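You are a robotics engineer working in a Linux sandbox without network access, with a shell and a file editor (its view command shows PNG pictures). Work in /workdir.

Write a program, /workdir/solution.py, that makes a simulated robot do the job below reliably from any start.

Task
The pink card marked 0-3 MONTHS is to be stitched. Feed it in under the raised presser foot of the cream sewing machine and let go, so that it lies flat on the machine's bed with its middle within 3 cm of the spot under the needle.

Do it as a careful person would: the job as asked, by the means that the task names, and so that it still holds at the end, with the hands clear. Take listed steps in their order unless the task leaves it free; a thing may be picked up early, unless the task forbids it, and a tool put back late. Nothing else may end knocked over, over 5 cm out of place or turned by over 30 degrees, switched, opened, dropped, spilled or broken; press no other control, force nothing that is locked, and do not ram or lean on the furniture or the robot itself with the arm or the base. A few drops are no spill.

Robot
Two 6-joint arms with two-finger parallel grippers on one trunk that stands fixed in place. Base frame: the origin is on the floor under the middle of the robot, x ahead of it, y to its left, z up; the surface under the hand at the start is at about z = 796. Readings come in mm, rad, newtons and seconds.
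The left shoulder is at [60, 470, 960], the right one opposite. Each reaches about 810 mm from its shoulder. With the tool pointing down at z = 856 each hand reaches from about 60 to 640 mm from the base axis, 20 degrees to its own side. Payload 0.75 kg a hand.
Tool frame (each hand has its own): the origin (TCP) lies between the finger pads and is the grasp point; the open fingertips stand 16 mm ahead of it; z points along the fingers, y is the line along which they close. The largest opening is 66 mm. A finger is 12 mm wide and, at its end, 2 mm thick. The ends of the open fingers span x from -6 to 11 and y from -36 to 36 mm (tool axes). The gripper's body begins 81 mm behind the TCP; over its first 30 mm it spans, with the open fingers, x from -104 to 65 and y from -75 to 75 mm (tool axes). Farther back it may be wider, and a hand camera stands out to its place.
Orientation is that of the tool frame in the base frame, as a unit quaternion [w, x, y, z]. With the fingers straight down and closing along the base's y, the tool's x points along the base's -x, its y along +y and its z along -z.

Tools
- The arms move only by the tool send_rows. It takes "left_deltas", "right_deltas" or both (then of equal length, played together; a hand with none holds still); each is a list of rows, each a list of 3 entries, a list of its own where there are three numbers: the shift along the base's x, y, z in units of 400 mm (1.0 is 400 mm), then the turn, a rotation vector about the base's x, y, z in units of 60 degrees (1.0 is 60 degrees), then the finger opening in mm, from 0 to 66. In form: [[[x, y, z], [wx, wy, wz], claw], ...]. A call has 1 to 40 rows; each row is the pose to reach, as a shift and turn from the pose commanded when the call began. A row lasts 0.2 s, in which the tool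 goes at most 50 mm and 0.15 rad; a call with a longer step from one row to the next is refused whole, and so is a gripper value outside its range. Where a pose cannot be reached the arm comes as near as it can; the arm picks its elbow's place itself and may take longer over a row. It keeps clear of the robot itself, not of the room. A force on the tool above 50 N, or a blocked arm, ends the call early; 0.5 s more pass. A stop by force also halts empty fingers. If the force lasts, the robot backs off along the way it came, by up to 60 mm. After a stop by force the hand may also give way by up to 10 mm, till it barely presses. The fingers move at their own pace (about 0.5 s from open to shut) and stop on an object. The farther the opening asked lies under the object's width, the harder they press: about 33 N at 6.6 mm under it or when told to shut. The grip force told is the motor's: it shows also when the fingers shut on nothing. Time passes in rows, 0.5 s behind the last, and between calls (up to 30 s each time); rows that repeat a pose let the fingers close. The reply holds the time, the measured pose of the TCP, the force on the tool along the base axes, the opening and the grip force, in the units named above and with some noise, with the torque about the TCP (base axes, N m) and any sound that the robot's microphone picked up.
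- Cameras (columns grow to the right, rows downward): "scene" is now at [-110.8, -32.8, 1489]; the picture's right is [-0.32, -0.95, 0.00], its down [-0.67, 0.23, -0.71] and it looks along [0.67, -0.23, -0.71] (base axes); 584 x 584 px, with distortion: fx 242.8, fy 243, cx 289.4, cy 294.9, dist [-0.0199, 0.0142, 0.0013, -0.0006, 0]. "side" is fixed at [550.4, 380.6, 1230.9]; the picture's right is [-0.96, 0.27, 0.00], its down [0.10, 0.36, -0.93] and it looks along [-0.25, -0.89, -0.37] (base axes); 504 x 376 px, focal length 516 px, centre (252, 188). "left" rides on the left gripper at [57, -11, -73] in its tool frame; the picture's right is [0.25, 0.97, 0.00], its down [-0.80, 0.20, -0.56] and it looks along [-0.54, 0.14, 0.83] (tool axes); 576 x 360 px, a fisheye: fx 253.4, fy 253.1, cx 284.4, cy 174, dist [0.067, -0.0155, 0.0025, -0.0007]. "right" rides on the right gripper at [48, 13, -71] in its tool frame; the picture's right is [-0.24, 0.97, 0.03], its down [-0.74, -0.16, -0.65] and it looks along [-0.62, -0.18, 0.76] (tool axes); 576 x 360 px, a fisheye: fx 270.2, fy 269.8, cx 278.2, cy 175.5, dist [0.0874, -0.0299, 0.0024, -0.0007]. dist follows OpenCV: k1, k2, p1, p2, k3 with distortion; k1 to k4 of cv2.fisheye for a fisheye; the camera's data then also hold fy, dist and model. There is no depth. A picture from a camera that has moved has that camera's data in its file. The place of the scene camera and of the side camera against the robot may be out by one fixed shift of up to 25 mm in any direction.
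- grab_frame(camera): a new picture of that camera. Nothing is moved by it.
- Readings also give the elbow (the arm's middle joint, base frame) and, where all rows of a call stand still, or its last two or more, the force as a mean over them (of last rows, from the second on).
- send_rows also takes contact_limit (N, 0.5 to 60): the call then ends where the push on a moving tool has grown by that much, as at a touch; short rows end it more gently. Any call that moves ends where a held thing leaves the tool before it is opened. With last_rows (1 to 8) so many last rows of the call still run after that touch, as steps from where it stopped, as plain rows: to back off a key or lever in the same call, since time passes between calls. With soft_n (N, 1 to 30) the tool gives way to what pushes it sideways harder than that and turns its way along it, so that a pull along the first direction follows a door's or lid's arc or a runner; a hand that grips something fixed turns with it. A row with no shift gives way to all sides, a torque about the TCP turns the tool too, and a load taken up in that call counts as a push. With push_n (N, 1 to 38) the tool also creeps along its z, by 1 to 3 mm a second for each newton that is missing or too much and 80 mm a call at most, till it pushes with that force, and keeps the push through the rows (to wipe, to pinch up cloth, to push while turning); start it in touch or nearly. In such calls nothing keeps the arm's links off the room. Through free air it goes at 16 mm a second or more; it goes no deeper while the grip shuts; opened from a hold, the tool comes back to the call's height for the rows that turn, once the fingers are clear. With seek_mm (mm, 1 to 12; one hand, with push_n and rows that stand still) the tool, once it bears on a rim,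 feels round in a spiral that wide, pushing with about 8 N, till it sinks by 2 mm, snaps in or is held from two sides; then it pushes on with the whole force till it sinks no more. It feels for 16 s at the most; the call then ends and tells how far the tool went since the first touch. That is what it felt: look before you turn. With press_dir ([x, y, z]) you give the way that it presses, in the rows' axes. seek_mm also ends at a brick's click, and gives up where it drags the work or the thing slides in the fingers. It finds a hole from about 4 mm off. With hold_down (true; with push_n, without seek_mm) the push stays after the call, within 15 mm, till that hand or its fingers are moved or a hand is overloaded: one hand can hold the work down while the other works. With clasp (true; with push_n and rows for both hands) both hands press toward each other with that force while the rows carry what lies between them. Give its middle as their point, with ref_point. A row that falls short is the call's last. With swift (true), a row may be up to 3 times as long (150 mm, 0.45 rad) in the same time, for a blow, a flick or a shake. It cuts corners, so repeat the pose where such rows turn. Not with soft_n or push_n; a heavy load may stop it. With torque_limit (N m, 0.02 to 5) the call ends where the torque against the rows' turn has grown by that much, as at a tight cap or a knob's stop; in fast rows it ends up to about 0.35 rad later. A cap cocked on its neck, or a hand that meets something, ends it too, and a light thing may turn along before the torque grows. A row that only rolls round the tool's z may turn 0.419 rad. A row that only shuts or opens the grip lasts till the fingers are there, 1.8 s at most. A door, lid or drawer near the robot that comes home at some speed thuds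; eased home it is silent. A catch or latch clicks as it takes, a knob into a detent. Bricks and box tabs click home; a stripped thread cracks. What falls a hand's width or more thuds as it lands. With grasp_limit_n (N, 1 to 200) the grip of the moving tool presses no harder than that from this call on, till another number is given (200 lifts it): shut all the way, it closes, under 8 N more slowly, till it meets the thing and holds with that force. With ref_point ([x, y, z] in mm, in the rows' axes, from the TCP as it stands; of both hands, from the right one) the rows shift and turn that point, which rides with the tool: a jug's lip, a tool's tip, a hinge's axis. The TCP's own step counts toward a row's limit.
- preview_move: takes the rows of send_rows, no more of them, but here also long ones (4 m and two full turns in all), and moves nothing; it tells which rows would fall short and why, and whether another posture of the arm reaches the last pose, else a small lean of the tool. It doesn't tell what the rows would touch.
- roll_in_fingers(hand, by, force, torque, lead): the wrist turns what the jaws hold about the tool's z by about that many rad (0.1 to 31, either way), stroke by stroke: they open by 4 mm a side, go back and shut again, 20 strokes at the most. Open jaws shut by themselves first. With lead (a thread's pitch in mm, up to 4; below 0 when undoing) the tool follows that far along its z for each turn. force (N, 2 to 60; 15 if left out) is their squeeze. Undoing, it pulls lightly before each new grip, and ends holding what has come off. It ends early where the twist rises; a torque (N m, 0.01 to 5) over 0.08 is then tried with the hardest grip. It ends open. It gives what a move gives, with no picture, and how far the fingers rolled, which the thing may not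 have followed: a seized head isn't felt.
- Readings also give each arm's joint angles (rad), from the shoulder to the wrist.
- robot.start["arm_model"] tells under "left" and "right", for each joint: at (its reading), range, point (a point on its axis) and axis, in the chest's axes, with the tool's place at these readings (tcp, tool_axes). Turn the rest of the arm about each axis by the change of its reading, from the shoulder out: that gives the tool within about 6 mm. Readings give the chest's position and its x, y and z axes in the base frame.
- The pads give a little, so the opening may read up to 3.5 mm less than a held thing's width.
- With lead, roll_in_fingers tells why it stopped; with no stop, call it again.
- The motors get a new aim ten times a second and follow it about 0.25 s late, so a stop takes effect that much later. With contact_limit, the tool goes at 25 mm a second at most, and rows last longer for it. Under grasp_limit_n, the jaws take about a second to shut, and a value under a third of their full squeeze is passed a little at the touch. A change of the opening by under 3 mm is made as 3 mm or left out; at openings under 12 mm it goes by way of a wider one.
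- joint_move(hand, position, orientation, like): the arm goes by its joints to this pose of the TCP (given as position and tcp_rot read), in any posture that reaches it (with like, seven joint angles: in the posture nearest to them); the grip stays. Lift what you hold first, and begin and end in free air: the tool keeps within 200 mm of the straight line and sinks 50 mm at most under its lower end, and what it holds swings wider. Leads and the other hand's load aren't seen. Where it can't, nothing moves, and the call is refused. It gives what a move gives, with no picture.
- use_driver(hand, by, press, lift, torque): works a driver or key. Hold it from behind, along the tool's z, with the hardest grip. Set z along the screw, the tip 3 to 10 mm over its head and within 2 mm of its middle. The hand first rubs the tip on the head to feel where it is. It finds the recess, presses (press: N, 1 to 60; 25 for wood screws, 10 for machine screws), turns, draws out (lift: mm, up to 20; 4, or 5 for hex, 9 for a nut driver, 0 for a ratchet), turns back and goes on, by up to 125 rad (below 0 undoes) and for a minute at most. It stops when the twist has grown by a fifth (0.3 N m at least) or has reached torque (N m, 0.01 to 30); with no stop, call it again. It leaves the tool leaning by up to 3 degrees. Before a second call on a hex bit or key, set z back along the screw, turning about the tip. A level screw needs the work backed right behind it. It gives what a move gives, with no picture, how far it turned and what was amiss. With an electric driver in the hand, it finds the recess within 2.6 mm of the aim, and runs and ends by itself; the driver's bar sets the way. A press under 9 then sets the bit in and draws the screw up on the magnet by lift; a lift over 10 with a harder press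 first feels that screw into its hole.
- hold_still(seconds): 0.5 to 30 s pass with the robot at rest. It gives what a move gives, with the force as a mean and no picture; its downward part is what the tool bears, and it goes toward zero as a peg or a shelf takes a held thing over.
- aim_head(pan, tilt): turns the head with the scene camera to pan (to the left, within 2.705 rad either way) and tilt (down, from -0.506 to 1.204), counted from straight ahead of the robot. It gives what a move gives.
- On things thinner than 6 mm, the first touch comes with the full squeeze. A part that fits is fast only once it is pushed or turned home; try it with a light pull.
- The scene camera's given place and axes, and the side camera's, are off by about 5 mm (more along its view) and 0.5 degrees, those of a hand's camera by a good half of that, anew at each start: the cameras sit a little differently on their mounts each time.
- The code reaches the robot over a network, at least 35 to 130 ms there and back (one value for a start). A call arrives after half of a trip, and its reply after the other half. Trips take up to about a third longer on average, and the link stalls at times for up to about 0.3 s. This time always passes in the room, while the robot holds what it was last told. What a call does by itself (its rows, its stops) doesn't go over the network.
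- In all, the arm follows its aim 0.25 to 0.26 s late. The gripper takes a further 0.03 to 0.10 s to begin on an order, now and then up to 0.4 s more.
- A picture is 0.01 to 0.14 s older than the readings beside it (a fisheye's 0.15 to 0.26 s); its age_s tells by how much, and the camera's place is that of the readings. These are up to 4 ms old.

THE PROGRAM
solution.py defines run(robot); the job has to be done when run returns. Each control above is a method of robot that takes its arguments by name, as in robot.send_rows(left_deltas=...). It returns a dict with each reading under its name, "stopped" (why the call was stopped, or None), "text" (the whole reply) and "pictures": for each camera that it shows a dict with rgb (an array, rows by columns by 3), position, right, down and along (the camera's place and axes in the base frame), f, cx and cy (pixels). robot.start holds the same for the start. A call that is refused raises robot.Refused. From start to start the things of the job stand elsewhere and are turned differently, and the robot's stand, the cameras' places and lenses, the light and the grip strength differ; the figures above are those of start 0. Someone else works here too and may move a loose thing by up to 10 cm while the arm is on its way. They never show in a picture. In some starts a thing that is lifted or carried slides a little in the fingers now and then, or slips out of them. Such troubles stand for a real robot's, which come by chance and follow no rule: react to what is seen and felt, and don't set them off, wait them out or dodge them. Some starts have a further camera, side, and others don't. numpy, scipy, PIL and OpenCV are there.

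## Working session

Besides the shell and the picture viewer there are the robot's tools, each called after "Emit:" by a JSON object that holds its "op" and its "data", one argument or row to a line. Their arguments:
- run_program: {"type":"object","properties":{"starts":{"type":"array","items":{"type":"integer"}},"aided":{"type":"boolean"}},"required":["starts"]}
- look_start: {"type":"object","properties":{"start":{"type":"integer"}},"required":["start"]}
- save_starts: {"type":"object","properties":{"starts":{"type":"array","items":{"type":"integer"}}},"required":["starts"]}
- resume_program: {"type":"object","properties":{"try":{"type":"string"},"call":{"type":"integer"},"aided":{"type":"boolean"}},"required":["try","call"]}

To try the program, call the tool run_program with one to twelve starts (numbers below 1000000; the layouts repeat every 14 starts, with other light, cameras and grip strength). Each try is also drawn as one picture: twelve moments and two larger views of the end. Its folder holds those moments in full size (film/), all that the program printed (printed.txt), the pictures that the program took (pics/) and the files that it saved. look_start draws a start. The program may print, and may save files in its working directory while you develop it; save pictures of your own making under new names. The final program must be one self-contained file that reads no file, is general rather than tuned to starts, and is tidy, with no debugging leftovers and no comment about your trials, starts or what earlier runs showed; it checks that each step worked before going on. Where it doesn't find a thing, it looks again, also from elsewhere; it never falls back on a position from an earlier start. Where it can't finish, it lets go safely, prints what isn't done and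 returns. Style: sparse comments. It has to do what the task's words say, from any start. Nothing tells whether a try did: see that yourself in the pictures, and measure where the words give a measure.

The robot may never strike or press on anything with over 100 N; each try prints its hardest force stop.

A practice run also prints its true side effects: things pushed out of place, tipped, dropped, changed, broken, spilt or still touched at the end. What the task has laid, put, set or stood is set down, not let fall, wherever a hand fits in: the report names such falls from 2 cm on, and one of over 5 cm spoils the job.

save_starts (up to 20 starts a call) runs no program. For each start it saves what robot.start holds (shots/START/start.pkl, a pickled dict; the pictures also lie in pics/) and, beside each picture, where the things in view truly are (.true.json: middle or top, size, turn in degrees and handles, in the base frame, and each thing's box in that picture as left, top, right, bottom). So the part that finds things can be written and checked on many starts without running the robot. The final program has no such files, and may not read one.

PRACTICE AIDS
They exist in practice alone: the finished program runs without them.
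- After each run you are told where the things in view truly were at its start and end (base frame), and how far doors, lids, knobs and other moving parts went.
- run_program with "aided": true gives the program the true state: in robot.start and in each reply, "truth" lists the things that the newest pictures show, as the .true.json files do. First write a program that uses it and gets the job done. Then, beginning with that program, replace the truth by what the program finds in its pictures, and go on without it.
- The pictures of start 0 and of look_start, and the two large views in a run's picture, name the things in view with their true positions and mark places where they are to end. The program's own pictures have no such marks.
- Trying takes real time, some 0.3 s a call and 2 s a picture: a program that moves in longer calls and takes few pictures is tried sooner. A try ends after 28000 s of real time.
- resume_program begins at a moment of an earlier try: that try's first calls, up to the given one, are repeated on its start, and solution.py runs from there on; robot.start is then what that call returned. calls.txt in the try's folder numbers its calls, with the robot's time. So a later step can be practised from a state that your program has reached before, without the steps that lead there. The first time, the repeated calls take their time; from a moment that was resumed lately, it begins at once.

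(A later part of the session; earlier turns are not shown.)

Emit:
{"op": "run_program", "data": {
  "starts": [1000,1001,1002,1003,1004,1005,1006,1007,1008,1009,1010,1011],
  "aided": false
}}

```text
start 1000: the program ran to its end; ended at 126 s after 79 calls; force stops 1, the hardest at 50 N; side effects: none; picture: runs/044_start1000/film.png
truly, at the start (base frame, mm): store card middle [375.0, -5.0, 920.0], turned -179.0 degrees; sewing machine bed top [497.0, -168.0, 994.0], turned -89.0 degrees; sewing machine sew button middle [456.0, -222.0, 1158.0], slid to -0.0 (shut 0.0, open 3.0); sewing machine foot lever middle [479.0, -92.0, 1134.0], turned to 0.1 degrees (shut 0.0, open 50.0); sewing machine needle bar middle [495.0, -146.0, 1069.0], slid to 1.0 (shut 0.0, open 29.0); sewing machine presser foot middle [510.0, -146.0, 1042.0], slid to 0.0 (shut 0.0, open 25.0); sewing machine middle [510.0, -275.0, 1087.0], turned -89.0 degrees; sewing machine stitch dial middle [425.0, -419.0, 1091.0], turned to 0.0 degrees (shut 0.0, open 120.0); fabric shaver power switch middle [584.0, 155.0, 1010.0], slid to -0.0 (shut 0.0, open 15.0); sewing machine power switch middle [413.0, -450.0, 949.0], slid to -0.0 (shut 0.0, open 15.0); fabric shaver middle [611.0, 144.0, 991.0], turned -112.0 degrees; bobbin middle [565.0, 263.0, 925.0], turned 167.0 degrees
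truly, at the end (base frame, mm): store card middle [487.0, -144.0, 995.0], turned 154.0 degrees; sewing machine bed top [497.0, -168.0, 994.0], turned -89.0 degrees; sewing machine stitch dial middle [425.0, -419.0, 1091.0], turned to 0.0 degrees (shut 0.0, open 120.0); sewing machine hand wheel middle [514.0, -494.0, 1150.0], turned to 0.0 degrees (shut 0.0, open 360.0); denim patch middle [362.0, 528.0, 920.0], its own corners [[430.0, 593.0, 919.0], [303.0, 592.0, 924.0], [296.0, 465.0, 919.0], [424.0, 466.0, 919.0]], 100% lying open; blue bib middle [359.0, 744.0, 919.0], its own corners [[431.0, 825.0, 919.0], [293.0, 825.0, 919.0], [288.0, 666.0, 919.0], [426.0, 666.0, 920.0]], 100% lying open; sewing machine power switch middle [413.0, -450.0, 949.0], slid to -0.0 (shut 0.0, open 15.0); snap press lever middle [650.0, -672.0, 1170.0], turned to -0.0 degrees (shut 0.0, open 32.0)
truly, parts that move: sewing machine sew button slides from 0 (shut) to 3 (open) mm: -0 at the start, -0 to -0 on the way, -0 at the end; sewing machine foot lever turns from 0 (shut) to 50 (open) degrees: 0.1 at the start, 0.1 to 0.1 on the way, 0.1 at the end; sewing machine needle bar slides from 0 (shut) to 29 (open) mm: 1 at the start, 1 to 1.2 on the way, 1.2 at the end; sewing machine presser foot slides from 0 (shut) to 25 (open) mm: 0 at the start, 0 to 0 on the way, 0 at the end; sewing machine stitch dial turns from 0 (shut) to 120 (open) degrees: 0 at the start, 0 to 0 on the way, 0 at the end; fabric shaver power switch slides from 0 (shut) to 15 (open) mm: -0 at the start, -0 to -0 on the way, -0 at the end; sewing machine power switch slides from 0 (shut) to 15 (open) mm: -0 at the start, -0 to -0 on the way, -0 at the end; snap press lever turns from 0 (shut) to 32 (open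) degrees: -0 at the start, -0 to -0 on the way, -0 at the end
Done: the card lies on the bed, its middle 7 mm from the needle.

start 1001: the program ran to its end; ended at 136 s after 77 calls; force stops 0; side effects: none; picture: runs/044_start1001/film.png
truly, at the start (base frame, mm): store card middle [524.0, -55.0, 910.0], turned -178.0 degrees; sewing machine bed top [584.0, -334.0, 983.0], turned -88.0 degrees; blue bib middle [427.0, 560.0, 909.0], its own corners [[497.0, 641.0, 909.0], [361.0, 638.0, 909.0], [359.0, 482.0, 909.0], [495.0, 484.0, 910.0]], 100% lying open; denim patch middle [435.0, 347.0, 910.0], its own corners [[501.0, 413.0, 909.0], [375.0, 409.0, 914.0], [371.0, 284.0, 909.0], [497.0, 287.0, 909.0]], 100% lying open; sewing machine foot lever middle [564.0, -260.0, 1121.0], turned to 0.1 degrees (shut 0.0, open 50.0); yarn winder crank middle [602.0, 606.0, 972.0], turned to -0.0 degrees (shut 0.0, open 360.0); sewing machine sew button middle [545.0, -389.0, 1144.0], slid to -0.0 (shut 0.0, open 3.0); sewing machine needle bar middle [581.0, -313.0, 1057.0], slid to 1.0 (shut 0.0, open 29.0); sewing machine presser foot middle [596.0, -313.0, 1030.0], slid to 0.0 (shut 0.0, open 24.0); belt punch lever middle [700.0, 256.0, 1156.0], turned to -0.0 degrees (shut 0.0, open 32.0); yarn winder cone middle [703.0, 639.0, 1005.0], turned to -0.0 degrees (shut 0.0, open 360.0); bag strap middle [711.0, 442.0, 910.0], turned -178.0 degrees; bag strap middle [713.0, 395.0, 910.0], turned -178.0 degrees; belt punch ram middle [731.0, 257.0, 1065.0], slid to -0.0 (shut 0.0, open 40.0); sewing machine middle [599.0, -440.0, 1075.0], turned -88.0 degrees; sewing machine stitch dial middle [518.0, -584.0, 1078.0], turned to 0.0 degrees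 (shut 0.0, open 120.0)
truly, at the end (base frame, mm): store card middle [571.0, -305.0, 984.0], turned 153.0 degrees; sewing machine bed top [584.0, -334.0, 983.0], turned -88.0 degrees; sewing machine stitch dial middle [518.0, -584.0, 1078.0], turned to 0.0 degrees (shut 0.0, open 120.0); blue bib middle [427.0, 560.0, 909.0], its own corners [[497.0, 641.0, 909.0], [361.0, 638.0, 909.0], [359.0, 482.0, 909.0], [495.0, 484.0, 910.0]], 100% lying open; sewing machine power switch middle [507.0, -614.0, 938.0], slid to -0.0 (shut 0.0, open 15.0); sewing machine sew button middle [545.0, -389.0, 1144.0], slid to -0.0 (shut 0.0, open 3.0); sewing machine middle [599.0, -440.0, 1075.0], turned -88.0 degrees; yarn winder crank middle [602.0, 606.0, 972.0], turned to -0.0 degrees (shut 0.0, open 360.0)
truly, parts that move: sewing machine foot lever turns from 0 (shut) to 50 (open) degrees: 0.1 at the start, 0.1 to 0.1 on the way, 0.1 at the end; yarn winder crank turns from 0 (shut) to 360 (open) degrees: -0 at the start, -0 to -0 on the way, -0 at the end; sewing machine sew button slides from 0 (shut) to 3 (open) mm: -0 at the start, -0 to -0 on the way, -0 at the end; sewing machine needle bar slides from 0 (shut) to 29 (open) mm: 1 at the start, 1 to 1.3 on the way, 1.3 at the end; sewing machine presser foot slides from 0 (shut) to 24 (open) mm: 0 at the start, 0 to 0 on the way, 0 at the end; belt punch lever turns from 0 (shut) to 32 (open) degrees: -0 at the start, -0 to -0 on the way, -0 at the end; yarn winder cone turns from 0 (shut) to 360 (open) degrees: -0 at the start, -0 to -0 on the way, -0 at the end; belt punch ram slides from 0 (shut) to 40 (open) mm: -0 at the start, -0 to -0 on the way, -0 at the end
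Done: the card lies on the bed, its middle 12 mm from the needle.

start 1002: the program ran to its end; ended at 121 s after 73 calls; force stops 0; side effects: none; picture: runs/044_start1002/film.png
truly, at the start (base frame, mm): store card middle [348.0, -34.0, 801.0], turned -179.0 degrees; sewing machine bed top [520.0, -256.0, 865.0], turned -89.0 degrees; sewing machine sew button middle [484.0, -303.0, 1006.0], slid to -0.0 (shut 0.0, open 3.0); sewing machine stitch dial middle [456.0, -473.0, 949.0], turned to 0.0 degrees (shut 0.0, open 120.0); sewing machine hand wheel middle [533.0, -538.0, 1000.0], turned to -0.0 degrees (shut 0.0, open 360.0); sewing machine foot lever middle [504.0, -191.0, 986.0], turned to 0.1 degrees (shut 0.0, open 50.0); sewing machine middle [530.0, -349.0, 945.0], turned -89.0 degrees; sewing machine needle bar middle [518.0, -238.0, 929.0], slid to 1.0 (shut 0.0, open 25.0); sewing machine presser foot middle [531.0, -238.0, 906.0], slid to 0.0 (shut 0.0, open 21.0); sewing machine power switch middle [446.0, -499.0, 826.0], slid to -0.0 (shut 0.0, open 13.0); bobbin middle [543.0, 140.0, 805.0], turned 174.0 degrees; fabric shaver power switch middle [647.0, 18.0, 879.0], slid to -0.0 (shut 0.0, open 13.0); belt punch lever middle [636.0, 256.0, 1016.0], turned to -0.0 degrees (shut 0.0, open 32.0); bobbin middle [620.0, 76.0, 805.0], turned 153.0 degrees; denim patch middle [407.0, 343.0, 801.0], its own corners [[466.0, 399.0, 801.0], [356.0, 399.0, 805.0], [350.0, 289.0, 801.0], [460.0, 289.0, 801.0]], 100% lying open; fabric shaver middle [663.0, -2.0, 863.0], turned -142.0 degrees
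truly, at the end (base frame, mm): store card middle [521.0, -234.0, 866.0], turned 110.0 degrees; sewing machine bed top [520.0, -256.0, 865.0], turned -89.0 degrees; sewing machine hand wheel middle [533.0, -538.0, 1000.0], turned to -0.0 degrees (shut 0.0, open 360.0); sewing machine stitch dial middle [456.0, -473.0, 949.0], turned to 0.0 degrees (shut 0.0, open 120.0); hook rail first hook middle [404.0, 978.0, 1025.0], turned to 0.0 degrees (shut 0.0, open 42.0)
truly, parts that move: sewing machine sew button slides from 0 (shut) to 3 (open) mm: -0 at the start, -0 to -0 on the way, -0 at the end; sewing machine stitch dial turns from 0 (shut) to 120 (open) degrees: 0 at the start, 0 to 0 on the way, 0 at the end; sewing machine hand wheel turns from 0 (shut) to 360 (open) degrees: -0 at the start, -0 to -0 on the way, -0 at the end; sewing machine foot lever turns from 0 (shut) to 50 (open) degrees: 0.1 at the start, 0.1 to 0.1 on the way, 0.1 at the end; sewing machine needle bar slides from 0 (shut) to 25 (open) mm: 1 at the start, 1 to 1.3 on the way, 1.3 at the end; sewing machine presser foot slides from 0 (shut) to 21 (open) mm: 0 at the start, 0 to 0 on the way, 0 at the end; sewing machine power switch slides from 0 (shut) to 13 (open) mm: -0 at the start, -0 to -0 on the way, -0 at the end; fabric shaver power switch slides from 0 (shut) to 13 (open) mm: -0 at the start, -0 to -0 on the way, -0 at the end
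Done: the card lies on the bed, its middle 6 mm from the needle.

start 1003: the program ran to its end; ended at 180 s after 99 calls; force stops 0; side effects: none; picture: runs/044_start1003/film.png
truly, at the start (base frame, mm): store card middle [581.0, -269.0, 835.0], turned -180.0 degrees; sewing machine bed top [619.0, -474.0, 901.0], turned -90.0 degrees; blue bib middle [510.0, 337.0, 835.0], its own corners [[576.0, 408.0, 835.0], [453.0, 410.0, 835.0], [446.0, 269.0, 835.0], [569.0, 267.0, 836.0]], 100% lying open; sewing machine sew button middle [582.0, -522.0, 1047.0], slid to -0.0 (shut 0.0, open 3.0); sewing machine foot lever middle [603.0, -406.0, 1026.0], turned to 0.1 degrees (shut 0.0, open 50.0); yarn winder crank middle [670.0, 373.0, 891.0], turned to -0.0 degrees (shut 0.0, open 360.0); hook rail second hook middle [577.0, 768.0, 1051.0], turned to 42.0 degrees (shut 0.0, open 42.0); sewing machine needle bar middle [617.0, -455.0, 968.0], slid to 1.0 (shut 0.0, open 26.0); sewing machine presser foot middle [630.0, -455.0, 944.0], slid to 0.0 (shut 0.0, open 22.0); yarn winder cone middle [761.0, 398.0, 921.0], turned to -0.0 degrees (shut 0.0, open 360.0); hook rail third hook middle [640.0, 801.0, 1066.0], turned to 0.0 degrees (shut 0.0, open 42.0); sewing machine stitch dial middle [551.0, -696.0, 987.0], turned to 0.0 degrees (shut 0.0, open 120.0); sewing machine middle [629.0, -570.0, 984.0], turned -90.0 degrees; denim patch middle [510.0, 145.0, 835.0], its own corners [[571.0, 202.0, 835.0], [458.0, 204.0, 839.0], [450.0, 91.0, 835.0], [564.0, 89.0, 835.0]], 100% lying open
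truly, at the end (base frame, mm): store card middle [606.0, -442.0, 902.0], turned 173.0 degrees; sewing machine bed top [619.0, -474.0, 901.0], turned -90.0 degrees; sewing machine stitch dial middle [551.0, -696.0, 987.0], turned to 0.0 degrees (shut 0.0, open 120.0); sewing machine sew button middle [582.0, -522.0, 1047.0], slid to -0.0 (shut 0.0, open 3.0); hook rail second hook middle [577.0, 768.0, 1051.0], turned to 42.0 degrees (shut 0.0, open 42.0)
truly, parts that move: sewing machine sew button slides from 0 (shut) to 3 (open) mm: -0 at the start, -0 to -0 on the way, -0 at the end; sewing machine foot lever turns from 0 (shut) to 50 (open) degrees: 0.1 at the start, 0.1 to 0.1 on the way, 0.1 at the end; yarn winder crank turns from 0 (shut) to 360 (open) degrees: -0 at the start, -0 to -0 on the way, -0 at the end; hook rail second hook turns from 0 (shut) to 42 (open) degrees: 42 at the start, 42 to 42 on the way, 42 at the end; sewing machine needle bar slides from 0 (shut) to 26 (open) mm: 1 at the start, 1 to 1.2 on the way, 1.2 at the end; sewing machine presser foot slides from 0 (shut) to 22 (open) mm: 0 at the start, 0 to 0 on the way, 0 at the end; yarn winder cone turns from 0 (shut) to 360 (open) degrees: -0 at the start, -0 to -0 on the way, -0 at the end; hook rail third hook turns from 0 (shut) to 42 (open) degrees: 0 at the start, 0 to 0 on the way, 0 at the end
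Done: the card lies on the bed, its middle 15 mm from the needle.

start 1004: the program ran to its end; ended at 186 s after 108 calls; force stops 0; side effects: none; picture: runs/044_start1004/film.png
truly, at the start (base frame, mm): store card middle [438.0, -43.0, 933.0], turned 179.0 degrees; sewing machine bed top [500.0, -272.0, 1007.0], turned -91.0 degrees; sewing machine sew button middle [457.0, -325.0, 1171.0], slid to -0.0 (shut 0.0, open 3.0); sewing machine foot lever middle [485.0, -196.0, 1147.0], turned to 0.1 degrees (shut 0.0, open 50.0); sewing machine needle bar middle [499.0, -251.0, 1082.0], slid to 1.0 (shut 0.0, open 29.0); sewing machine presser foot middle [514.0, -251.0, 1055.0], slid to 0.0 (shut 0.0, open 25.0); sewing machine middle [509.0, -380.0, 1100.0], turned -91.0 degrees; denim patch middle [394.0, 426.0, 933.0], its own corners [[465.0, 488.0, 933.0], [338.0, 492.0, 938.0], [326.0, 366.0, 933.0], [453.0, 361.0, 933.0]], 100% lying open; sewing machine stitch dial middle [418.0, -520.0, 1104.0], turned to 0.0 degrees (shut 0.0, open 120.0); blue bib middle [400.0, 641.0, 933.0], its own corners [[475.0, 718.0, 933.0], [338.0, 724.0, 933.0], [326.0, 566.0, 933.0], [463.0, 560.0, 934.0]], 100% lying open; sewing machine power switch middle [405.0, -550.0, 962.0], slid to -0.0 (shut 0.0, open 15.0); yarn winder crank middle [580.0, 676.0, 997.0], turned to -0.0 degrees (shut 0.0, open 360.0); belt punch lever middle [656.0, 316.0, 1183.0], turned to -0.0 degrees (shut 0.0, open 32.0); belt punch ram middle [688.0, 315.0, 1091.0], slid to -0.0 (shut 0.0, open 41.0); fabric shaver power switch middle [585.0, 39.0, 1024.0], slid to -0.0 (shut 0.0, open 15.0); bag strap middle [678.0, 455.0, 934.0], turned 179.0 degrees
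truly, at the end (base frame, mm): store card middle [501.0, -250.0, 1009.0], turned 147.0 degrees; sewing machine bed top [500.0, -272.0, 1007.0], turned -91.0 degrees; sewing machine stitch dial middle [418.0, -520.0, 1104.0], turned to 0.0 degrees (shut 0.0, open 120.0); sewing machine power switch middle [405.0, -550.0, 962.0], slid to -0.0 (shut 0.0, open 15.0); blue bib middle [400.0, 641.0, 933.0], its own corners [[475.0, 718.0, 933.0], [338.0, 724.0, 933.0], [326.0, 566.0, 933.0], [463.0, 560.0, 934.0]], 100% lying open; sewing machine sew button middle [457.0, -325.0, 1171.0], slid to -0.0 (shut 0.0, open 3.0); denim patch middle [394.0, 426.0, 933.0], its own corners [[465.0, 488.0, 933.0], [338.0, 492.0, 938.0], [326.0, 366.0, 933.0], [453.0, 361.0, 933.0]], 100% lying open; sewing machine middle [509.0, -380.0, 1100.0], turned -91.0 degrees; yarn winder crank middle [580.0, 676.0, 997.0], turned to -0.0 degrees (shut 0.0, open 360.0); snap press lever middle [631.0, -781.0, 1183.0], turned to -0.0 degrees (shut 0.0, open 32.0)
truly, parts that move: sewing machine sew button slides from 0 (shut) to 3 (open) mm: -0 at the start, -0 to -0 on the way, -0 at the end; sewing machine foot lever turns from 0 (shut) to 50 (open) degrees: 0.1 at the start, 0.1 to 0.1 on the way, 0.1 at the end; sewing machine needle bar slides from 0 (shut) to 29 (open) mm: 1 at the start, 1 to 1.3 on the way, 1.3 at the end; sewing machine presser foot slides from 0 (shut) to 25 (open) mm: 0 at the start, 0 to 0 on the way, 0 at the end; sewing machine stitch dial turns from 0 (shut) to 120 (open) degrees: 0 at the start, 0 to 0 on the way, 0 at the end; sewing machine power switch slides from 0 (shut) to 15 (open) mm: -0 at the start, -0 to -0 on the way, -0 at the end; yarn winder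 crank turns from 0 (shut) to 360 (open) degrees: -0 at the start, -0 to -0 on the way, -0 at the end; belt punch lever turns from 0 (shut) to 32 (open) degrees: -0 at the start, -0 to -0 on the way, -0 at the end
Done: the card lies on the bed, its middle 4 mm from the needle.

start 1005: the program ran to its end; ended at 149 s after 93 calls; force stops 0; side effects: none; picture: runs/044_start1005/film.png
truly, at the start (base frame, mm): store card middle [568.0, -347.0, 925.0], turned -174.0 degrees; sewing machine bed top [632.0, -616.0, 999.0], turned -84.0 degrees; blue bib middle [422.0, 276.0, 925.0], its own corners [[487.0, 362.0, 925.0], [351.0, 352.0, 925.0], [358.0, 194.0, 925.0], [495.0, 204.0, 926.0]], 100% lying open; hook rail second hook middle [449.0, 764.0, 1167.0], turned to 42.0 degrees (shut 0.0, open 42.0); hook rail first hook middle [375.0, 793.0, 1183.0], turned to 0.0 degrees (shut 0.0, open 42.0); yarn winder crank middle [596.0, 333.0, 988.0], turned to -0.0 degrees (shut 0.0, open 360.0); hook rail third hook middle [516.0, 807.0, 1183.0], turned to 0.0 degrees (shut 0.0, open 42.0); sewing machine foot lever middle [608.0, -542.0, 1138.0], turned to 0.1 degrees (shut 0.0, open 50.0); fabric shaver power switch middle [669.0, -266.0, 1015.0], slid to -0.0 (shut 0.0, open 15.0); yarn winder cone middle [695.0, 372.0, 1022.0], turned to -0.0 degrees (shut 0.0, open 360.0); hook rail middle hook middle [586.0, 814.0, 1183.0], turned to 0.0 degrees (shut 0.0, open 42.0)
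truly, at the end (base frame, mm): store card middle [627.0, -591.0, 1000.0], turned 146.0 degrees; sewing machine bed top [633.0, -616.0, 999.0], turned -84.0 degrees; hook rail first hook middle [375.0, 793.0, 1183.0], turned to 0.0 degrees (shut 0.0, open 42.0); hook rail second hook middle [449.0, 764.0, 1167.0], turned to 42.0 degrees (shut 0.0, open 42.0); hook rail third hook middle [516.0, 807.0, 1183.0], turned to 0.0 degrees (shut 0.0, open 42.0); sewing machine sew button middle [596.0, -673.0, 1162.0], slid to -0.0 (shut 0.0, open 3.0); sewing machine foot lever middle [608.0, -542.0, 1138.0], turned to 0.1 degrees (shut 0.0, open 50.0); hook rail middle hook middle [586.0, 814.0, 1183.0], turned to 0.0 degrees (shut 0.0, open 42.0); sewing machine needle bar middle [628.0, -595.0, 1073.0], slid to 1.5 (shut 0.0, open 29.0); sewing machine stitch dial middle [581.0, -871.0, 1095.0], turned to 0.0 degrees (shut 0.0, open 120.0)
truly, parts that move: hook rail second hook turns from 0 (shut) to 42 (open) degrees: 42 at the start, 42 to 42 on the way, 42 at the end; hook rail first hook turns from 0 (shut) to 42 (open) degrees: 0 at the start, 0 to 0 on the way, 0 at the end; yarn winder crank turns from 0 (shut) to 360 (open) degrees: -0 at the start, -0 to -0 on the way, -0 at the end; hook rail third hook turns from 0 (shut) to 42 (open) degrees: 0 at the start, 0 to 0 on the way, 0 at the end; sewing machine foot lever turns from 0 (shut) to 50 (open) degrees: 0.1 at the start, 0.1 to 0.1 on the way, 0.1 at the end; fabric shaver power switch slides from 0 (shut) to 15 (open) mm: -0 at the start, -0 to -0 on the way, -0 at the end; yarn winder cone turns from 0 (shut) to 360 (open) degrees: -0 at the start, -0 to -0 on the way, -0 at the end; hook rail middle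 hook turns from 0 (shut) to 42 (open) degrees: 0 at the start, 0 to 0 on the way, 0 at the end
Done: the card lies on the bed, its middle 3 mm from the needle.

start 1006: the program ran to its end; ended at 198 s after 120 calls; force stops 0; side effects: none; picture: runs/044_start1006/film.png
truly, at the start (base frame, mm): store card middle [354.0, -24.0, 833.0], turned -178.0 degrees; sewing machine bed top [538.0, -216.0, 898.0], turned -88.0 degrees; sewing machine sew button middle [503.0, -265.0, 1044.0], slid to -0.0 (shut 0.0, open 3.0); sewing machine foot lever middle [520.0, -149.0, 1023.0], turned to 0.1 degrees (shut 0.0, open 50.0); sewing machine needle bar middle [536.0, -197.0, 965.0], slid to 1.0 (shut 0.0, open 26.0); sewing machine presser foot middle [549.0, -196.0, 941.0], slid to 0.0 (shut 0.0, open 22.0); sewing machine stitch dial middle [479.0, -441.0, 985.0], turned to 0.0 degrees (shut 0.0, open 120.0); sewing machine middle [552.0, -311.0, 981.0], turned -88.0 degrees; bobbin middle [571.0, 151.0, 837.0], turned 139.0 degrees; fabric shaver power switch middle [652.0, 66.0, 913.0], slid to -0.0 (shut 0.0, open 13.0); bobbin middle [626.0, 126.0, 837.0], turned -127.0 degrees; sewing machine hand wheel middle [559.0, -506.0, 1037.0], turned to -0.0 degrees (shut 0.0, open 360.0); sewing machine power switch middle [469.0, -468.0, 858.0], slid to -0.0 (shut 0.0, open 13.0); fabric shaver middle [675.0, 54.0, 896.0], turned -118.0 degrees; denim patch middle [406.0, 399.0, 833.0], its own corners [[465.0, 458.0, 832.0], [351.0, 455.0, 836.0], [348.0, 342.0, 832.0], [461.0, 345.0, 832.0]], 100% lying open
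truly, at the end (base frame, mm): store card middle [525.0, -191.0, 900.0], turned 131.0 degrees; sewing machine bed top [538.0, -216.0, 898.0], turned -88.0 degrees; sewing machine stitch dial middle [479.0, -441.0, 985.0], turned to 0.0 degrees (shut 0.0, open 120.0); sewing machine hand wheel middle [559.0, -506.0, 1037.0], turned to -0.0 degrees (shut 0.0, open 360.0); blue bib middle [398.0, 591.0, 832.0], its own corners [[462.0, 664.0, 832.0], [339.0, 662.0, 832.0], [337.0, 521.0, 832.0], [460.0, 523.0, 833.0]], 100% lying open
truly, parts that move: sewing machine sew button slides from 0 (shut) to 3 (open) mm: -0 at the start, -0 to -0 on the way, -0 at the end; sewing machine foot lever turns from 0 (shut) to 50 (open) degrees: 0.1 at the start, 0.1 to 0.1 on the way, 0.1 at the end; sewing machine needle bar slides from 0 (shut) to 26 (open) mm: 1 at the start, 1 to 1.4 on the way, 1.4 at the end; sewing machine presser foot slides from 0 (shut) to 22 (open) mm: 0 at the start, 0 to 0 on the way, 0 at the end; sewing machine stitch dial turns from 0 (shut) to 120 (open) degrees: 0 at the start, 0 to 0 on the way, 0 at the end; fabric shaver power switch slides from 0 (shut) to 13 (open) mm: -0 at the start, -0 to -0 on the way, -0 at the end; sewing machine hand wheel turns from 0 (shut) to 360 (open) degrees: -0 at the start, -0 to -0 on the way, -0 at the end; sewing machine power switch slides from 0 (shut) to 13 (open) mm: -0 at the start, -0 to -0 on the way, -0 at the end
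Setback: the card did not follow the finger.
Done: the card lies on the bed, its middle 10 mm from the needle.

start 1007: the program ran to its end; ended at 213 s after 123 calls; force stops 0; side effects: none; picture: runs/044_start1007/film.png
truly, at the start (base frame, mm): store card middle [657.0, -218.0, 812.0], turned 180.0 degrees; sewing machine bed top [719.0, -468.0, 877.0], turned -90.0 degrees; blue bib middle [617.0, 335.0, 811.0], its own corners [[682.0, 405.0, 811.0], [561.0, 408.0, 811.0], [553.0, 269.0, 812.0], [674.0, 265.0, 812.0]], 100% lying open; hook rail first hook middle [623.0, 794.0, 1040.0], turned to 0.0 degrees (shut 0.0, open 42.0); hook rail second hook middle [686.0, 761.0, 1026.0], turned to 42.0 degrees (shut 0.0, open 42.0); yarn winder crank middle [775.0, 369.0, 868.0], turned to -0.0 degrees (shut 0.0, open 360.0)
truly, at the end (base frame, mm): store card middle [713.0, -439.0, 878.0], turned 136.0 degrees; sewing machine bed top [719.0, -468.0, 877.0], turned -90.0 degrees
truly, parts that move: hook rail first hook turns from 0 (shut) to 42 (open) degrees: 0 at the start, 0 to 0 on the way, 0 at the end; hook rail second hook turns from 0 (shut) to 42 (open) degrees: 42 at the start, 42 to 42 on the way, 42 at the end; yarn winder crank turns from 0 (shut) to 360 (open) degrees: -0 at the start, -0 to -0 on the way, -0 at the end; sewing machine foot lever turns from 0 (shut) to 50 (open) degrees: 0.1 at the start, 0.1 to 0.1 on the way, 0.1 at the end; sewing machine presser foot slides from 0 (shut) to 22 (open) mm: 0 at the start, 0 to 0 on the way, 0 at the end; sewing machine sew button slides from 0 (shut) to 3 (open) mm: -0 at the start, -0 to -0 on the way, -0 at the end; fabric shaver power switch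 slides from 0 (shut) to 13 (open) mm: -0 at the start, -0 to -0 on the way, -0 at the end; sewing machine stitch dial turns from 0 (shut) to 120 (open) degrees: 0 at the start, 0 to 0 on the way, 0 at the end
Done: the card lies on the bed, its middle 9 mm from the needle.

start 1008: the program ran to its end; ended at 166 s after 101 calls; force stops 0; side effects: none; picture: runs/044_start1008/film.png
truly, at the start (base frame, mm): store card middle [335.0, -176.0, 797.0], turned 177.0 degrees; sewing machine bed top [499.0, -446.0, 861.0], turned -93.0 degrees; sewing machine foot lever middle [488.0, -380.0, 982.0], turned to 0.1 degrees (shut 0.0, open 50.0); sewing machine sew button middle [461.0, -491.0, 1003.0], slid to -0.0 (shut 0.0, open 3.0); sewing machine needle bar middle [498.0, -427.0, 926.0], slid to 1.0 (shut 0.0, open 25.0); sewing machine presser foot middle [512.0, -428.0, 903.0], slid to 0.0 (shut 0.0, open 21.0); blue bib middle [432.0, 346.0, 797.0], its own corners [[500.0, 411.0, 797.0], [381.0, 420.0, 797.0], [367.0, 283.0, 797.0], [486.0, 275.0, 798.0]], 100% lying open; yarn winder crank middle [589.0, 373.0, 852.0], turned to -0.0 degrees (shut 0.0, open 360.0); sewing machine middle [504.0, -539.0, 942.0], turned -93.0 degrees; hook rail second hook middle [518.0, 761.0, 1007.0], turned to 42.0 degrees (shut 0.0, open 42.0); hook rail first hook middle [458.0, 795.0, 1021.0], turned to 0.0 degrees (shut 0.0, open 42.0); yarn winder cone middle [679.0, 393.0, 881.0], turned to -0.0 degrees (shut 0.0, open 360.0); sewing machine stitch dial middle [423.0, -658.0, 945.0], turned to 0.0 degrees (shut 0.0, open 120.0); fabric shaver power switch middle [571.0, -175.0, 875.0], slid to -0.0 (shut 0.0, open 13.0); hook rail third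 hook middle [581.0, 789.0, 1021.0], turned to 0.0 degrees (shut 0.0, open 42.0); denim patch middle [423.0, 160.0, 797.0], its own corners [[486.0, 212.0, 797.0], [376.0, 219.0, 801.0], [363.0, 110.0, 797.0], [473.0, 103.0, 797.0]], 100% lying open
truly, at the end (base frame, mm): store card middle [496.0, -414.0, 862.0], turned 64.0 degrees; sewing machine bed top [499.0, -446.0, 861.0], turned -93.0 degrees; sewing machine stitch dial middle [423.0, -658.0, 945.0], turned to 0.0 degrees (shut 0.0, open 120.0); sewing machine sew button middle [461.0, -491.0, 1003.0], slid to -0.0 (shut 0.0, open 3.0); hook rail first hook middle [458.0, 795.0, 1021.0], turned to 0.0 degrees (shut 0.0, open 42.0); sewing machine hand wheel middle [495.0, -728.0, 996.0], turned to 0.0 degrees (shut 0.0, open 360.0); hook rail second hook middle [518.0, 761.0, 1007.0], turned to 42.0 degrees (shut 0.0, open 42.0); sewing machine middle [504.0, -539.0, 942.0], turned -93.0 degrees; sewing machine foot lever middle [488.0, -380.0, 982.0], turned to 0.1 degrees (shut 0.0, open 50.0); hook rail third hook middle [581.0, 789.0, 1021.0], turned to 0.0 degrees (shut 0.0, open 42.0); sewing machine power switch middle [411.0, -684.0, 822.0], slid to -0.0 (shut 0.0, open 13.0)
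truly, parts that move: sewing machine foot lever turns from 0 (shut) to 50 (open) degrees: 0.1 at the start, 0.1 to 0.1 on the way, 0.1 at the end; sewing machine sew button slides from 0 (shut) to 3 (open) mm: -0 at the start, -0 to -0 on the way, -0 at the end; sewing machine needle bar slides from 0 (shut) to 25 (open) mm: 1 at the start, 1 to 1.3 on the way, 1.3 at the end; sewing machine presser foot slides from 0 (shut) to 21 (open) mm: 0 at the start, 0 to 0 on the way, 0 at the end; yarn winder crank turns from 0 (shut) to 360 (open) degrees: -0 at the start, -0 to -0 on the way, -0 at the end; hook rail second hook turns from 0 (shut) to 42 (open) degrees: 42 at the start, 42 to 42 on the way, 42 at the end; hook rail first hook turns from 0 (shut) to 42 (open) degrees: 0 at the start, 0 to 0 on the way, 0 at the end; yarn winder cone turns from 0 (shut) to 360 (open) degrees: -0 at the start, -0 to -0 on the way, -0 at the end
Done: the card lies on the bed, its middle 13 mm from the needle.

start 1009: the program ran to its end; ended at 176 s after 101 calls; force stops 0; side effects: none; picture: runs/044_start1009/film.png
truly, at the start (base frame, mm): store card middle [760.0, -286.0, 840.0], turned 175.0 degrees; sewing machine bed top [803.0, -512.0, 907.0], turned -95.0 degrees
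truly, at the end (base frame, mm): store card middle [800.0, -482.0, 908.0], turned 151.0 degrees; sewing machine bed top [803.0, -512.0, 907.0], turned -95.0 degrees
truly, parts that move: sewing machine foot lever turns from 0 (shut) to 50 (open) degrees: 0.1 at the start, 0.1 to 0.1 on the way, 0.1 at the end; sewing machine needle bar slides from 0 (shut) to 26 (open) mm: 1 at the start, 1 to 1.3 on the way, 1.3 at the end; sewing machine presser foot slides from 0 (shut) to 22 (open) mm: 0 at the start, 0 to 0 on the way, 0 at the end; sewing machine sew button slides from 0 (shut) to 3 (open) mm: -0 at the start, -0 to -0 on the way, -0 at the end; fabric shaver power switch slides from 0 (shut) to 14 (open) mm: -0 at the start, -0 to -0 on the way, -0 at the end; sewing machine stitch dial turns from 0 (shut) to 120 (open) degrees: 0 at the start, 0 to 0 on the way, 0 at the end; sewing machine power switch slides from 0 (shut) to 14 (open) mm: -0 at the start, -0 to -0 on the way, -0 at the end; belt punch ram slides from 0 (shut) to 37 (open) mm: -0 at the start, -0 to -0 on the way, -0 at the end
Done: the card lies on the bed, its middle 9 mm from the needle.

start 1010: the program ran to its end; ended at 127 s after 76 calls; force stops 0; side effects: none; picture: runs/044_start1010/film.png
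truly, at the start (base frame, mm): store card middle [517.0, -226.0, 807.0], turned 173.0 degrees; sewing machine bed top [490.0, -482.0, 871.0], turned -97.0 degrees; sewing machine foot lever middle [483.0, -415.0, 992.0], turned to 0.1 degrees (shut 0.0, open 50.0); sewing machine needle bar middle [490.0, -463.0, 936.0], slid to 1.0 (shut 0.0, open 25.0); sewing machine presser foot middle [504.0, -465.0, 912.0], slid to 0.0 (shut 0.0, open 21.0); blue bib middle [481.0, 314.0, 806.0], its own corners [[553.0, 375.0, 806.0], [435.0, 392.0, 806.0], [411.0, 256.0, 806.0], [530.0, 239.0, 807.0]], 100% lying open; sewing machine middle [488.0, -576.0, 951.0], turned -97.0 degrees; hook rail second hook middle [597.0, 723.0, 1017.0], turned to 42.0 degrees (shut 0.0, open 42.0); hook rail first hook middle [540.0, 762.0, 1031.0], turned to 0.0 degrees (shut 0.0, open 42.0); sewing machine stitch dial middle [398.0, -689.0, 955.0], turned to 0.0 degrees (shut 0.0, open 120.0); yarn winder crank middle [640.0, 330.0, 861.0], turned to -0.0 degrees (shut 0.0, open 360.0); hook rail third hook middle [662.0, 747.0, 1031.0], turned to 0.0 degrees (shut 0.0, open 42.0); fabric shaver power switch middle [594.0, -179.0, 885.0], slid to -0.0 (shut 0.0, open 13.0); yarn winder cone middle [732.0, 344.0, 891.0], turned to -0.0 degrees (shut 0.0, open 360.0); fabric shaver middle [615.0, -193.0, 868.0], turned -124.0 degrees; sewing machine power switch middle [384.0, -714.0, 832.0], slid to -0.0 (shut 0.0, open 13.0)
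truly, at the end (base frame, mm): store card middle [487.0, -448.0, 872.0], turned 55.0 degrees; sewing machine bed top [490.0, -482.0, 871.0], turned -97.0 degrees; sewing machine sew button middle [448.0, -524.0, 1013.0], slid to -0.0 (shut 0.0, open 3.0); sewing machine stitch dial middle [398.0, -689.0, 955.0], turned to 0.0 degrees (shut 0.0, open 120.0); sewing machine hand wheel middle [465.0, -764.0, 1006.0], turned to -0.0 degrees (shut 0.0, open 360.0); hook rail first hook middle [540.0, 762.0, 1031.0], turned to 0.0 degrees (shut 0.0, open 42.0); sewing machine middle [488.0, -576.0, 951.0], turned -97.0 degrees; sewing machine foot lever middle [483.0, -415.0, 992.0], turned to 0.1 degrees (shut 0.0, open 50.0); sewing machine needle bar middle [490.0, -463.0, 935.0], slid to 1.2 (shut 0.0, open 25.0); hook rail second hook middle [597.0, 723.0, 1017.0], turned to 42.0 degrees (shut 0.0, open 42.0); sewing machine power switch middle [384.0, -714.0, 832.0], slid to -0.0 (shut 0.0, open 13.0)
truly, parts that move: sewing machine foot lever turns from 0 (shut) to 50 (open) degrees: 0.1 at the start, 0.1 to 0.1 on the way, 0.1 at the end; sewing machine needle bar slides from 0 (shut) to 25 (open) mm: 1 at the start, 1 to 1.2 on the way, 1.2 at the end; sewing machine presser foot slides from 0 (shut) to 21 (open) mm: 0 at the start, 0 to 0 on the way, 0 at the end; hook rail second hook turns from 0 (shut) to 42 (open) degrees: 42 at the start, 42 to 42 on the way, 42 at the end; hook rail first hook turns from 0 (shut) to 42 (open) degrees: 0 at the start, 0 to 0 on the way, 0 at the end; sewing machine stitch dial turns from 0 (shut) to 120 (open) degrees: 0 at the start, 0 to 0 on the way, 0 at the end; yarn winder crank turns from 0 (shut) to 360 (open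) degrees: -0 at the start, -0 to -0 on the way, -0 at the end; hook rail third hook turns from 0 (shut) to 42 (open) degrees: 0 at the start, 0 to 0 on the way, 0 at the end
Done: the card lies on the bed, its middle 15 mm from the needle.

start 1011: the program ran to its end; ended at 195 s after 116 calls; force stops 0; side effects: none; picture: runs/044_start1011/film.png
truly, at the start (base frame, mm): store card middle [375.0, -211.0, 909.0], turned 178.0 degrees; sewing machine bed top [555.0, -430.0, 981.0], turned -92.0 degrees; sewing machine sew button middle [513.0, -481.0, 1140.0], slid to -0.0 (shut 0.0, open 3.0); blue bib middle [467.0, 459.0, 908.0], its own corners [[542.0, 534.0, 908.0], [408.0, 541.0, 908.0], [395.0, 387.0, 908.0], [529.0, 380.0, 909.0]], 100% lying open; sewing machine foot lever middle [541.0, -356.0, 1117.0], turned to 0.1 degrees (shut 0.0, open 50.0); sewing machine needle bar middle [554.0, -409.0, 1053.0], slid to 1.0 (shut 0.0, open 28.0); yarn winder crank middle [643.0, 492.0, 970.0], turned to -0.0 degrees (shut 0.0, open 360.0); sewing machine presser foot middle [569.0, -410.0, 1027.0], slid to 0.0 (shut 0.0, open 24.0); sewing machine middle [562.0, -535.0, 1071.0], turned -92.0 degrees; denim patch middle [460.0, 250.0, 909.0], its own corners [[529.0, 310.0, 908.0], [406.0, 315.0, 913.0], [392.0, 193.0, 908.0], [516.0, 186.0, 908.0]], 100% lying open; yarn winder cone middle [744.0, 516.0, 1003.0], turned to -0.0 degrees (shut 0.0, open 360.0); sewing machine power switch middle [459.0, -699.0, 937.0], slid to -0.0 (shut 0.0, open 15.0); bag strap middle [738.0, 323.0, 909.0], turned 178.0 degrees; fabric shaver power switch middle [639.0, -210.0, 996.0], slid to -0.0 (shut 0.0, open 15.0)
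truly, at the end (base frame, mm): store card middle [554.0, -396.0, 982.0], turned 175.0 degrees; sewing machine bed top [555.0, -430.0, 981.0], turned -92.0 degrees; sewing machine stitch dial middle [472.0, -671.0, 1075.0], turned to 0.0 degrees (shut 0.0, open 120.0); sewing machine sew button middle [513.0, -481.0, 1140.0], slid to -0.0 (shut 0.0, open 3.0); sewing machine power switch middle [459.0, -699.0, 937.0], slid to -0.0 (shut 0.0, open 15.0); sewing machine middle [562.0, -535.0, 1071.0], turned -92.0 degrees; hook rail first hook middle [489.0, 965.0, 1161.0], turned to 0.0 degrees (shut 0.0, open 42.0); sewing machine foot lever middle [541.0, -356.0, 1117.0], turned to 0.1 degrees (shut 0.0, open 50.0); sewing machine needle bar middle [554.0, -409.0, 1053.0], slid to 1.5 (shut 0.0, open 28.0); blue bib middle [467.0, 459.0, 908.0], its own corners [[542.0, 534.0, 908.0], [408.0, 541.0, 908.0], [395.0, 387.0, 908.0], [529.0, 380.0, 909.0]], 100% lying open; sewing machine presser foot middle [569.0, -410.0, 1027.0], slid to 0.0 (shut 0.0, open 24.0)
truly, parts that move: sewing machine sew button slides from 0 (shut) to 3 (open) mm: -0 at the start, -0 to -0 on the way, -0 at the end; sewing machine foot lever turns from 0 (shut) to 50 (open) degrees: 0.1 at the start, 0.1 to 0.1 on the way, 0.1 at the end; sewing machine needle bar slides from 0 (shut) to 28 (open) mm: 1 at the start, 1 to 1.5 on the way, 1.5 at the end; yarn winder crank turns from 0 (shut) to 360 (open) degrees: -0 at the start, -0 to -0 on the way, -0 at the end; sewing machine presser foot slides from 0 (shut) to 24 (open) mm: 0 at the start, 0 to 0 on the way, 0 at the end; yarn winder cone turns from 0 (shut) to 360 (open) degrees: -0 at the start, -0 to -0 on the way, -0 at the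 end; sewing machine power switch slides from 0 (shut) to 15 (open) mm: -0 at the start, -0 to -0 on the way, -0 at the end; fabric shaver power switch slides from 0 (shut) to 15 (open) mm: -0 at the start, -0 to -0 on the way, -0 at the end
Done: the card lies on the bed, its middle 13 mm from the needle.
```

View /workdir/runs/044_start1000/film.png

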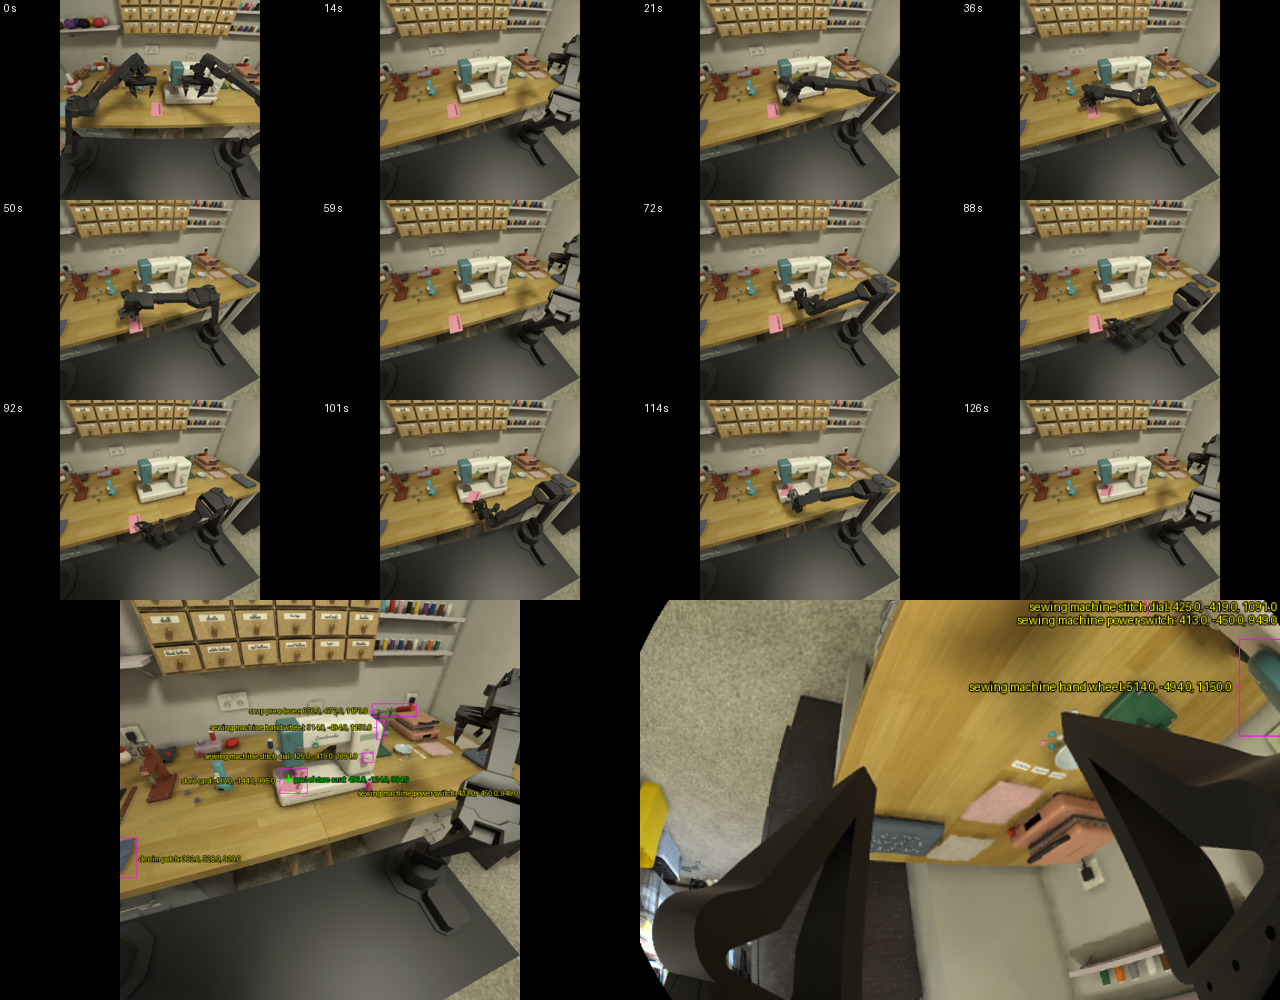

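```bash
cd /workdir/runs/044_start1000; ls . pics | head -80; cut -c1-260 calls.txt
```

```text
.:
calls.txt
film
film.png
pics
printed.txt
solution.py

pics:
000_left.json
000_left.png
000_right.json
000_right.png
000_scene.json
000_scene.png
000_side.json
000_side.png
008_scene.json
008_scene.png
011_right.json
011_right.png
012_scene.json
012_scene.png
015_right.json
015_right.png
016_scene.json
016_scene.png
035_scene.json
035_scene.png
042_scene.json
042_scene.png
043_scene.json
043_scene.png
048_right.json
048_right.png
070_right.json
070_right.png
071_scene.json
071_scene.png
074_scene.json
074_scene.png
076_scene.json
076_scene.png
080_scene.json
080_scene.png
082_scene.json
082_scene.png
096_scene.json
096_scene.png
1 2.6 s send_rows
2 6.4 s send_rows
3 9.3 s send_rows
4 12.9 s send_rows
5 14.2 s aim_head
6 14.2 s grab_frame
7 21.1 s send_rows
8 21.2 s grab_frame
9 21.4 s grab_frame
10 29.9 s send_rows
11 29.9 s grab_frame
12 30.1 s grab_frame
13 31.3 s send_rows
14 32.4 s send_rows
15 33.8 s send_rows
16 34.9 s send_rows
17 35.7 s send_rows
18 36.4 s send_rows
19 37.2 s send_rows
20 38.0 s send_rows
21 38.8 s send_rows
22 39.6 s send_rows
23 40.3 s send_rows
24 41.1 s send_rows
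25 41.8 s send_rows
26 42.6 s send_rows
27 43.4 s send_rows
28 44.1 s send_rows
29 44.1 s grab_frame
30 47.3 s send_rows
31 48.5 s send_rows
32 49.8 s send_rows
33 57.9 s send_rows
34 58.0 s grab_frame
35 58.6 s grab_frame
36 66.8 s send_rows
37 68.0 s joint_move
38 70.4 s send_rows
39 70.4 s grab_frame
40 72.0 s send_rows
41 73.3 s send_rows
42 74.5 s send_rows
43 75.6 s send_rows
44 76.4 s send_rows
45 77.2 s send_rows
46 77.9 s send_rows
47 78.7 s send_rows
48 79.4 s send_rows
49 80.2 s send_rows
50 80.9 s send_rows
51 81.7 s send_rows
52 82.5 s send_rows
53 83.2 s send_rows
54 84.4 s send_rows
55 85.7 s send_rows
56 88.3 s send_rows
57 88.3 s grab_frame
58 88.6 s grab_frame
59 89.8 s send_rows
60 90.7 s send_rows
61 90.8 s grab_frame
62 92.5 s send_rows
63 92.5 s grab_frame
64 96.1 s send_rows
65 98.2 s send_rows
66 98.3 s grab_frame
67 100.7 s send_rows
68 100.8 s grab_frame
69 102.0 s send_rows
70 105.4 s send_rows
71 106.2 s send_rows
72 107.0 s send_rows
73 109.3 s send_rows
74 113.7 s send_rows
75 115.1 s send_rows
76 118.3 s send_rows
77 119.6 s joint_move
78 125.7 s send_rows
79 125.8 s grab_frame
```

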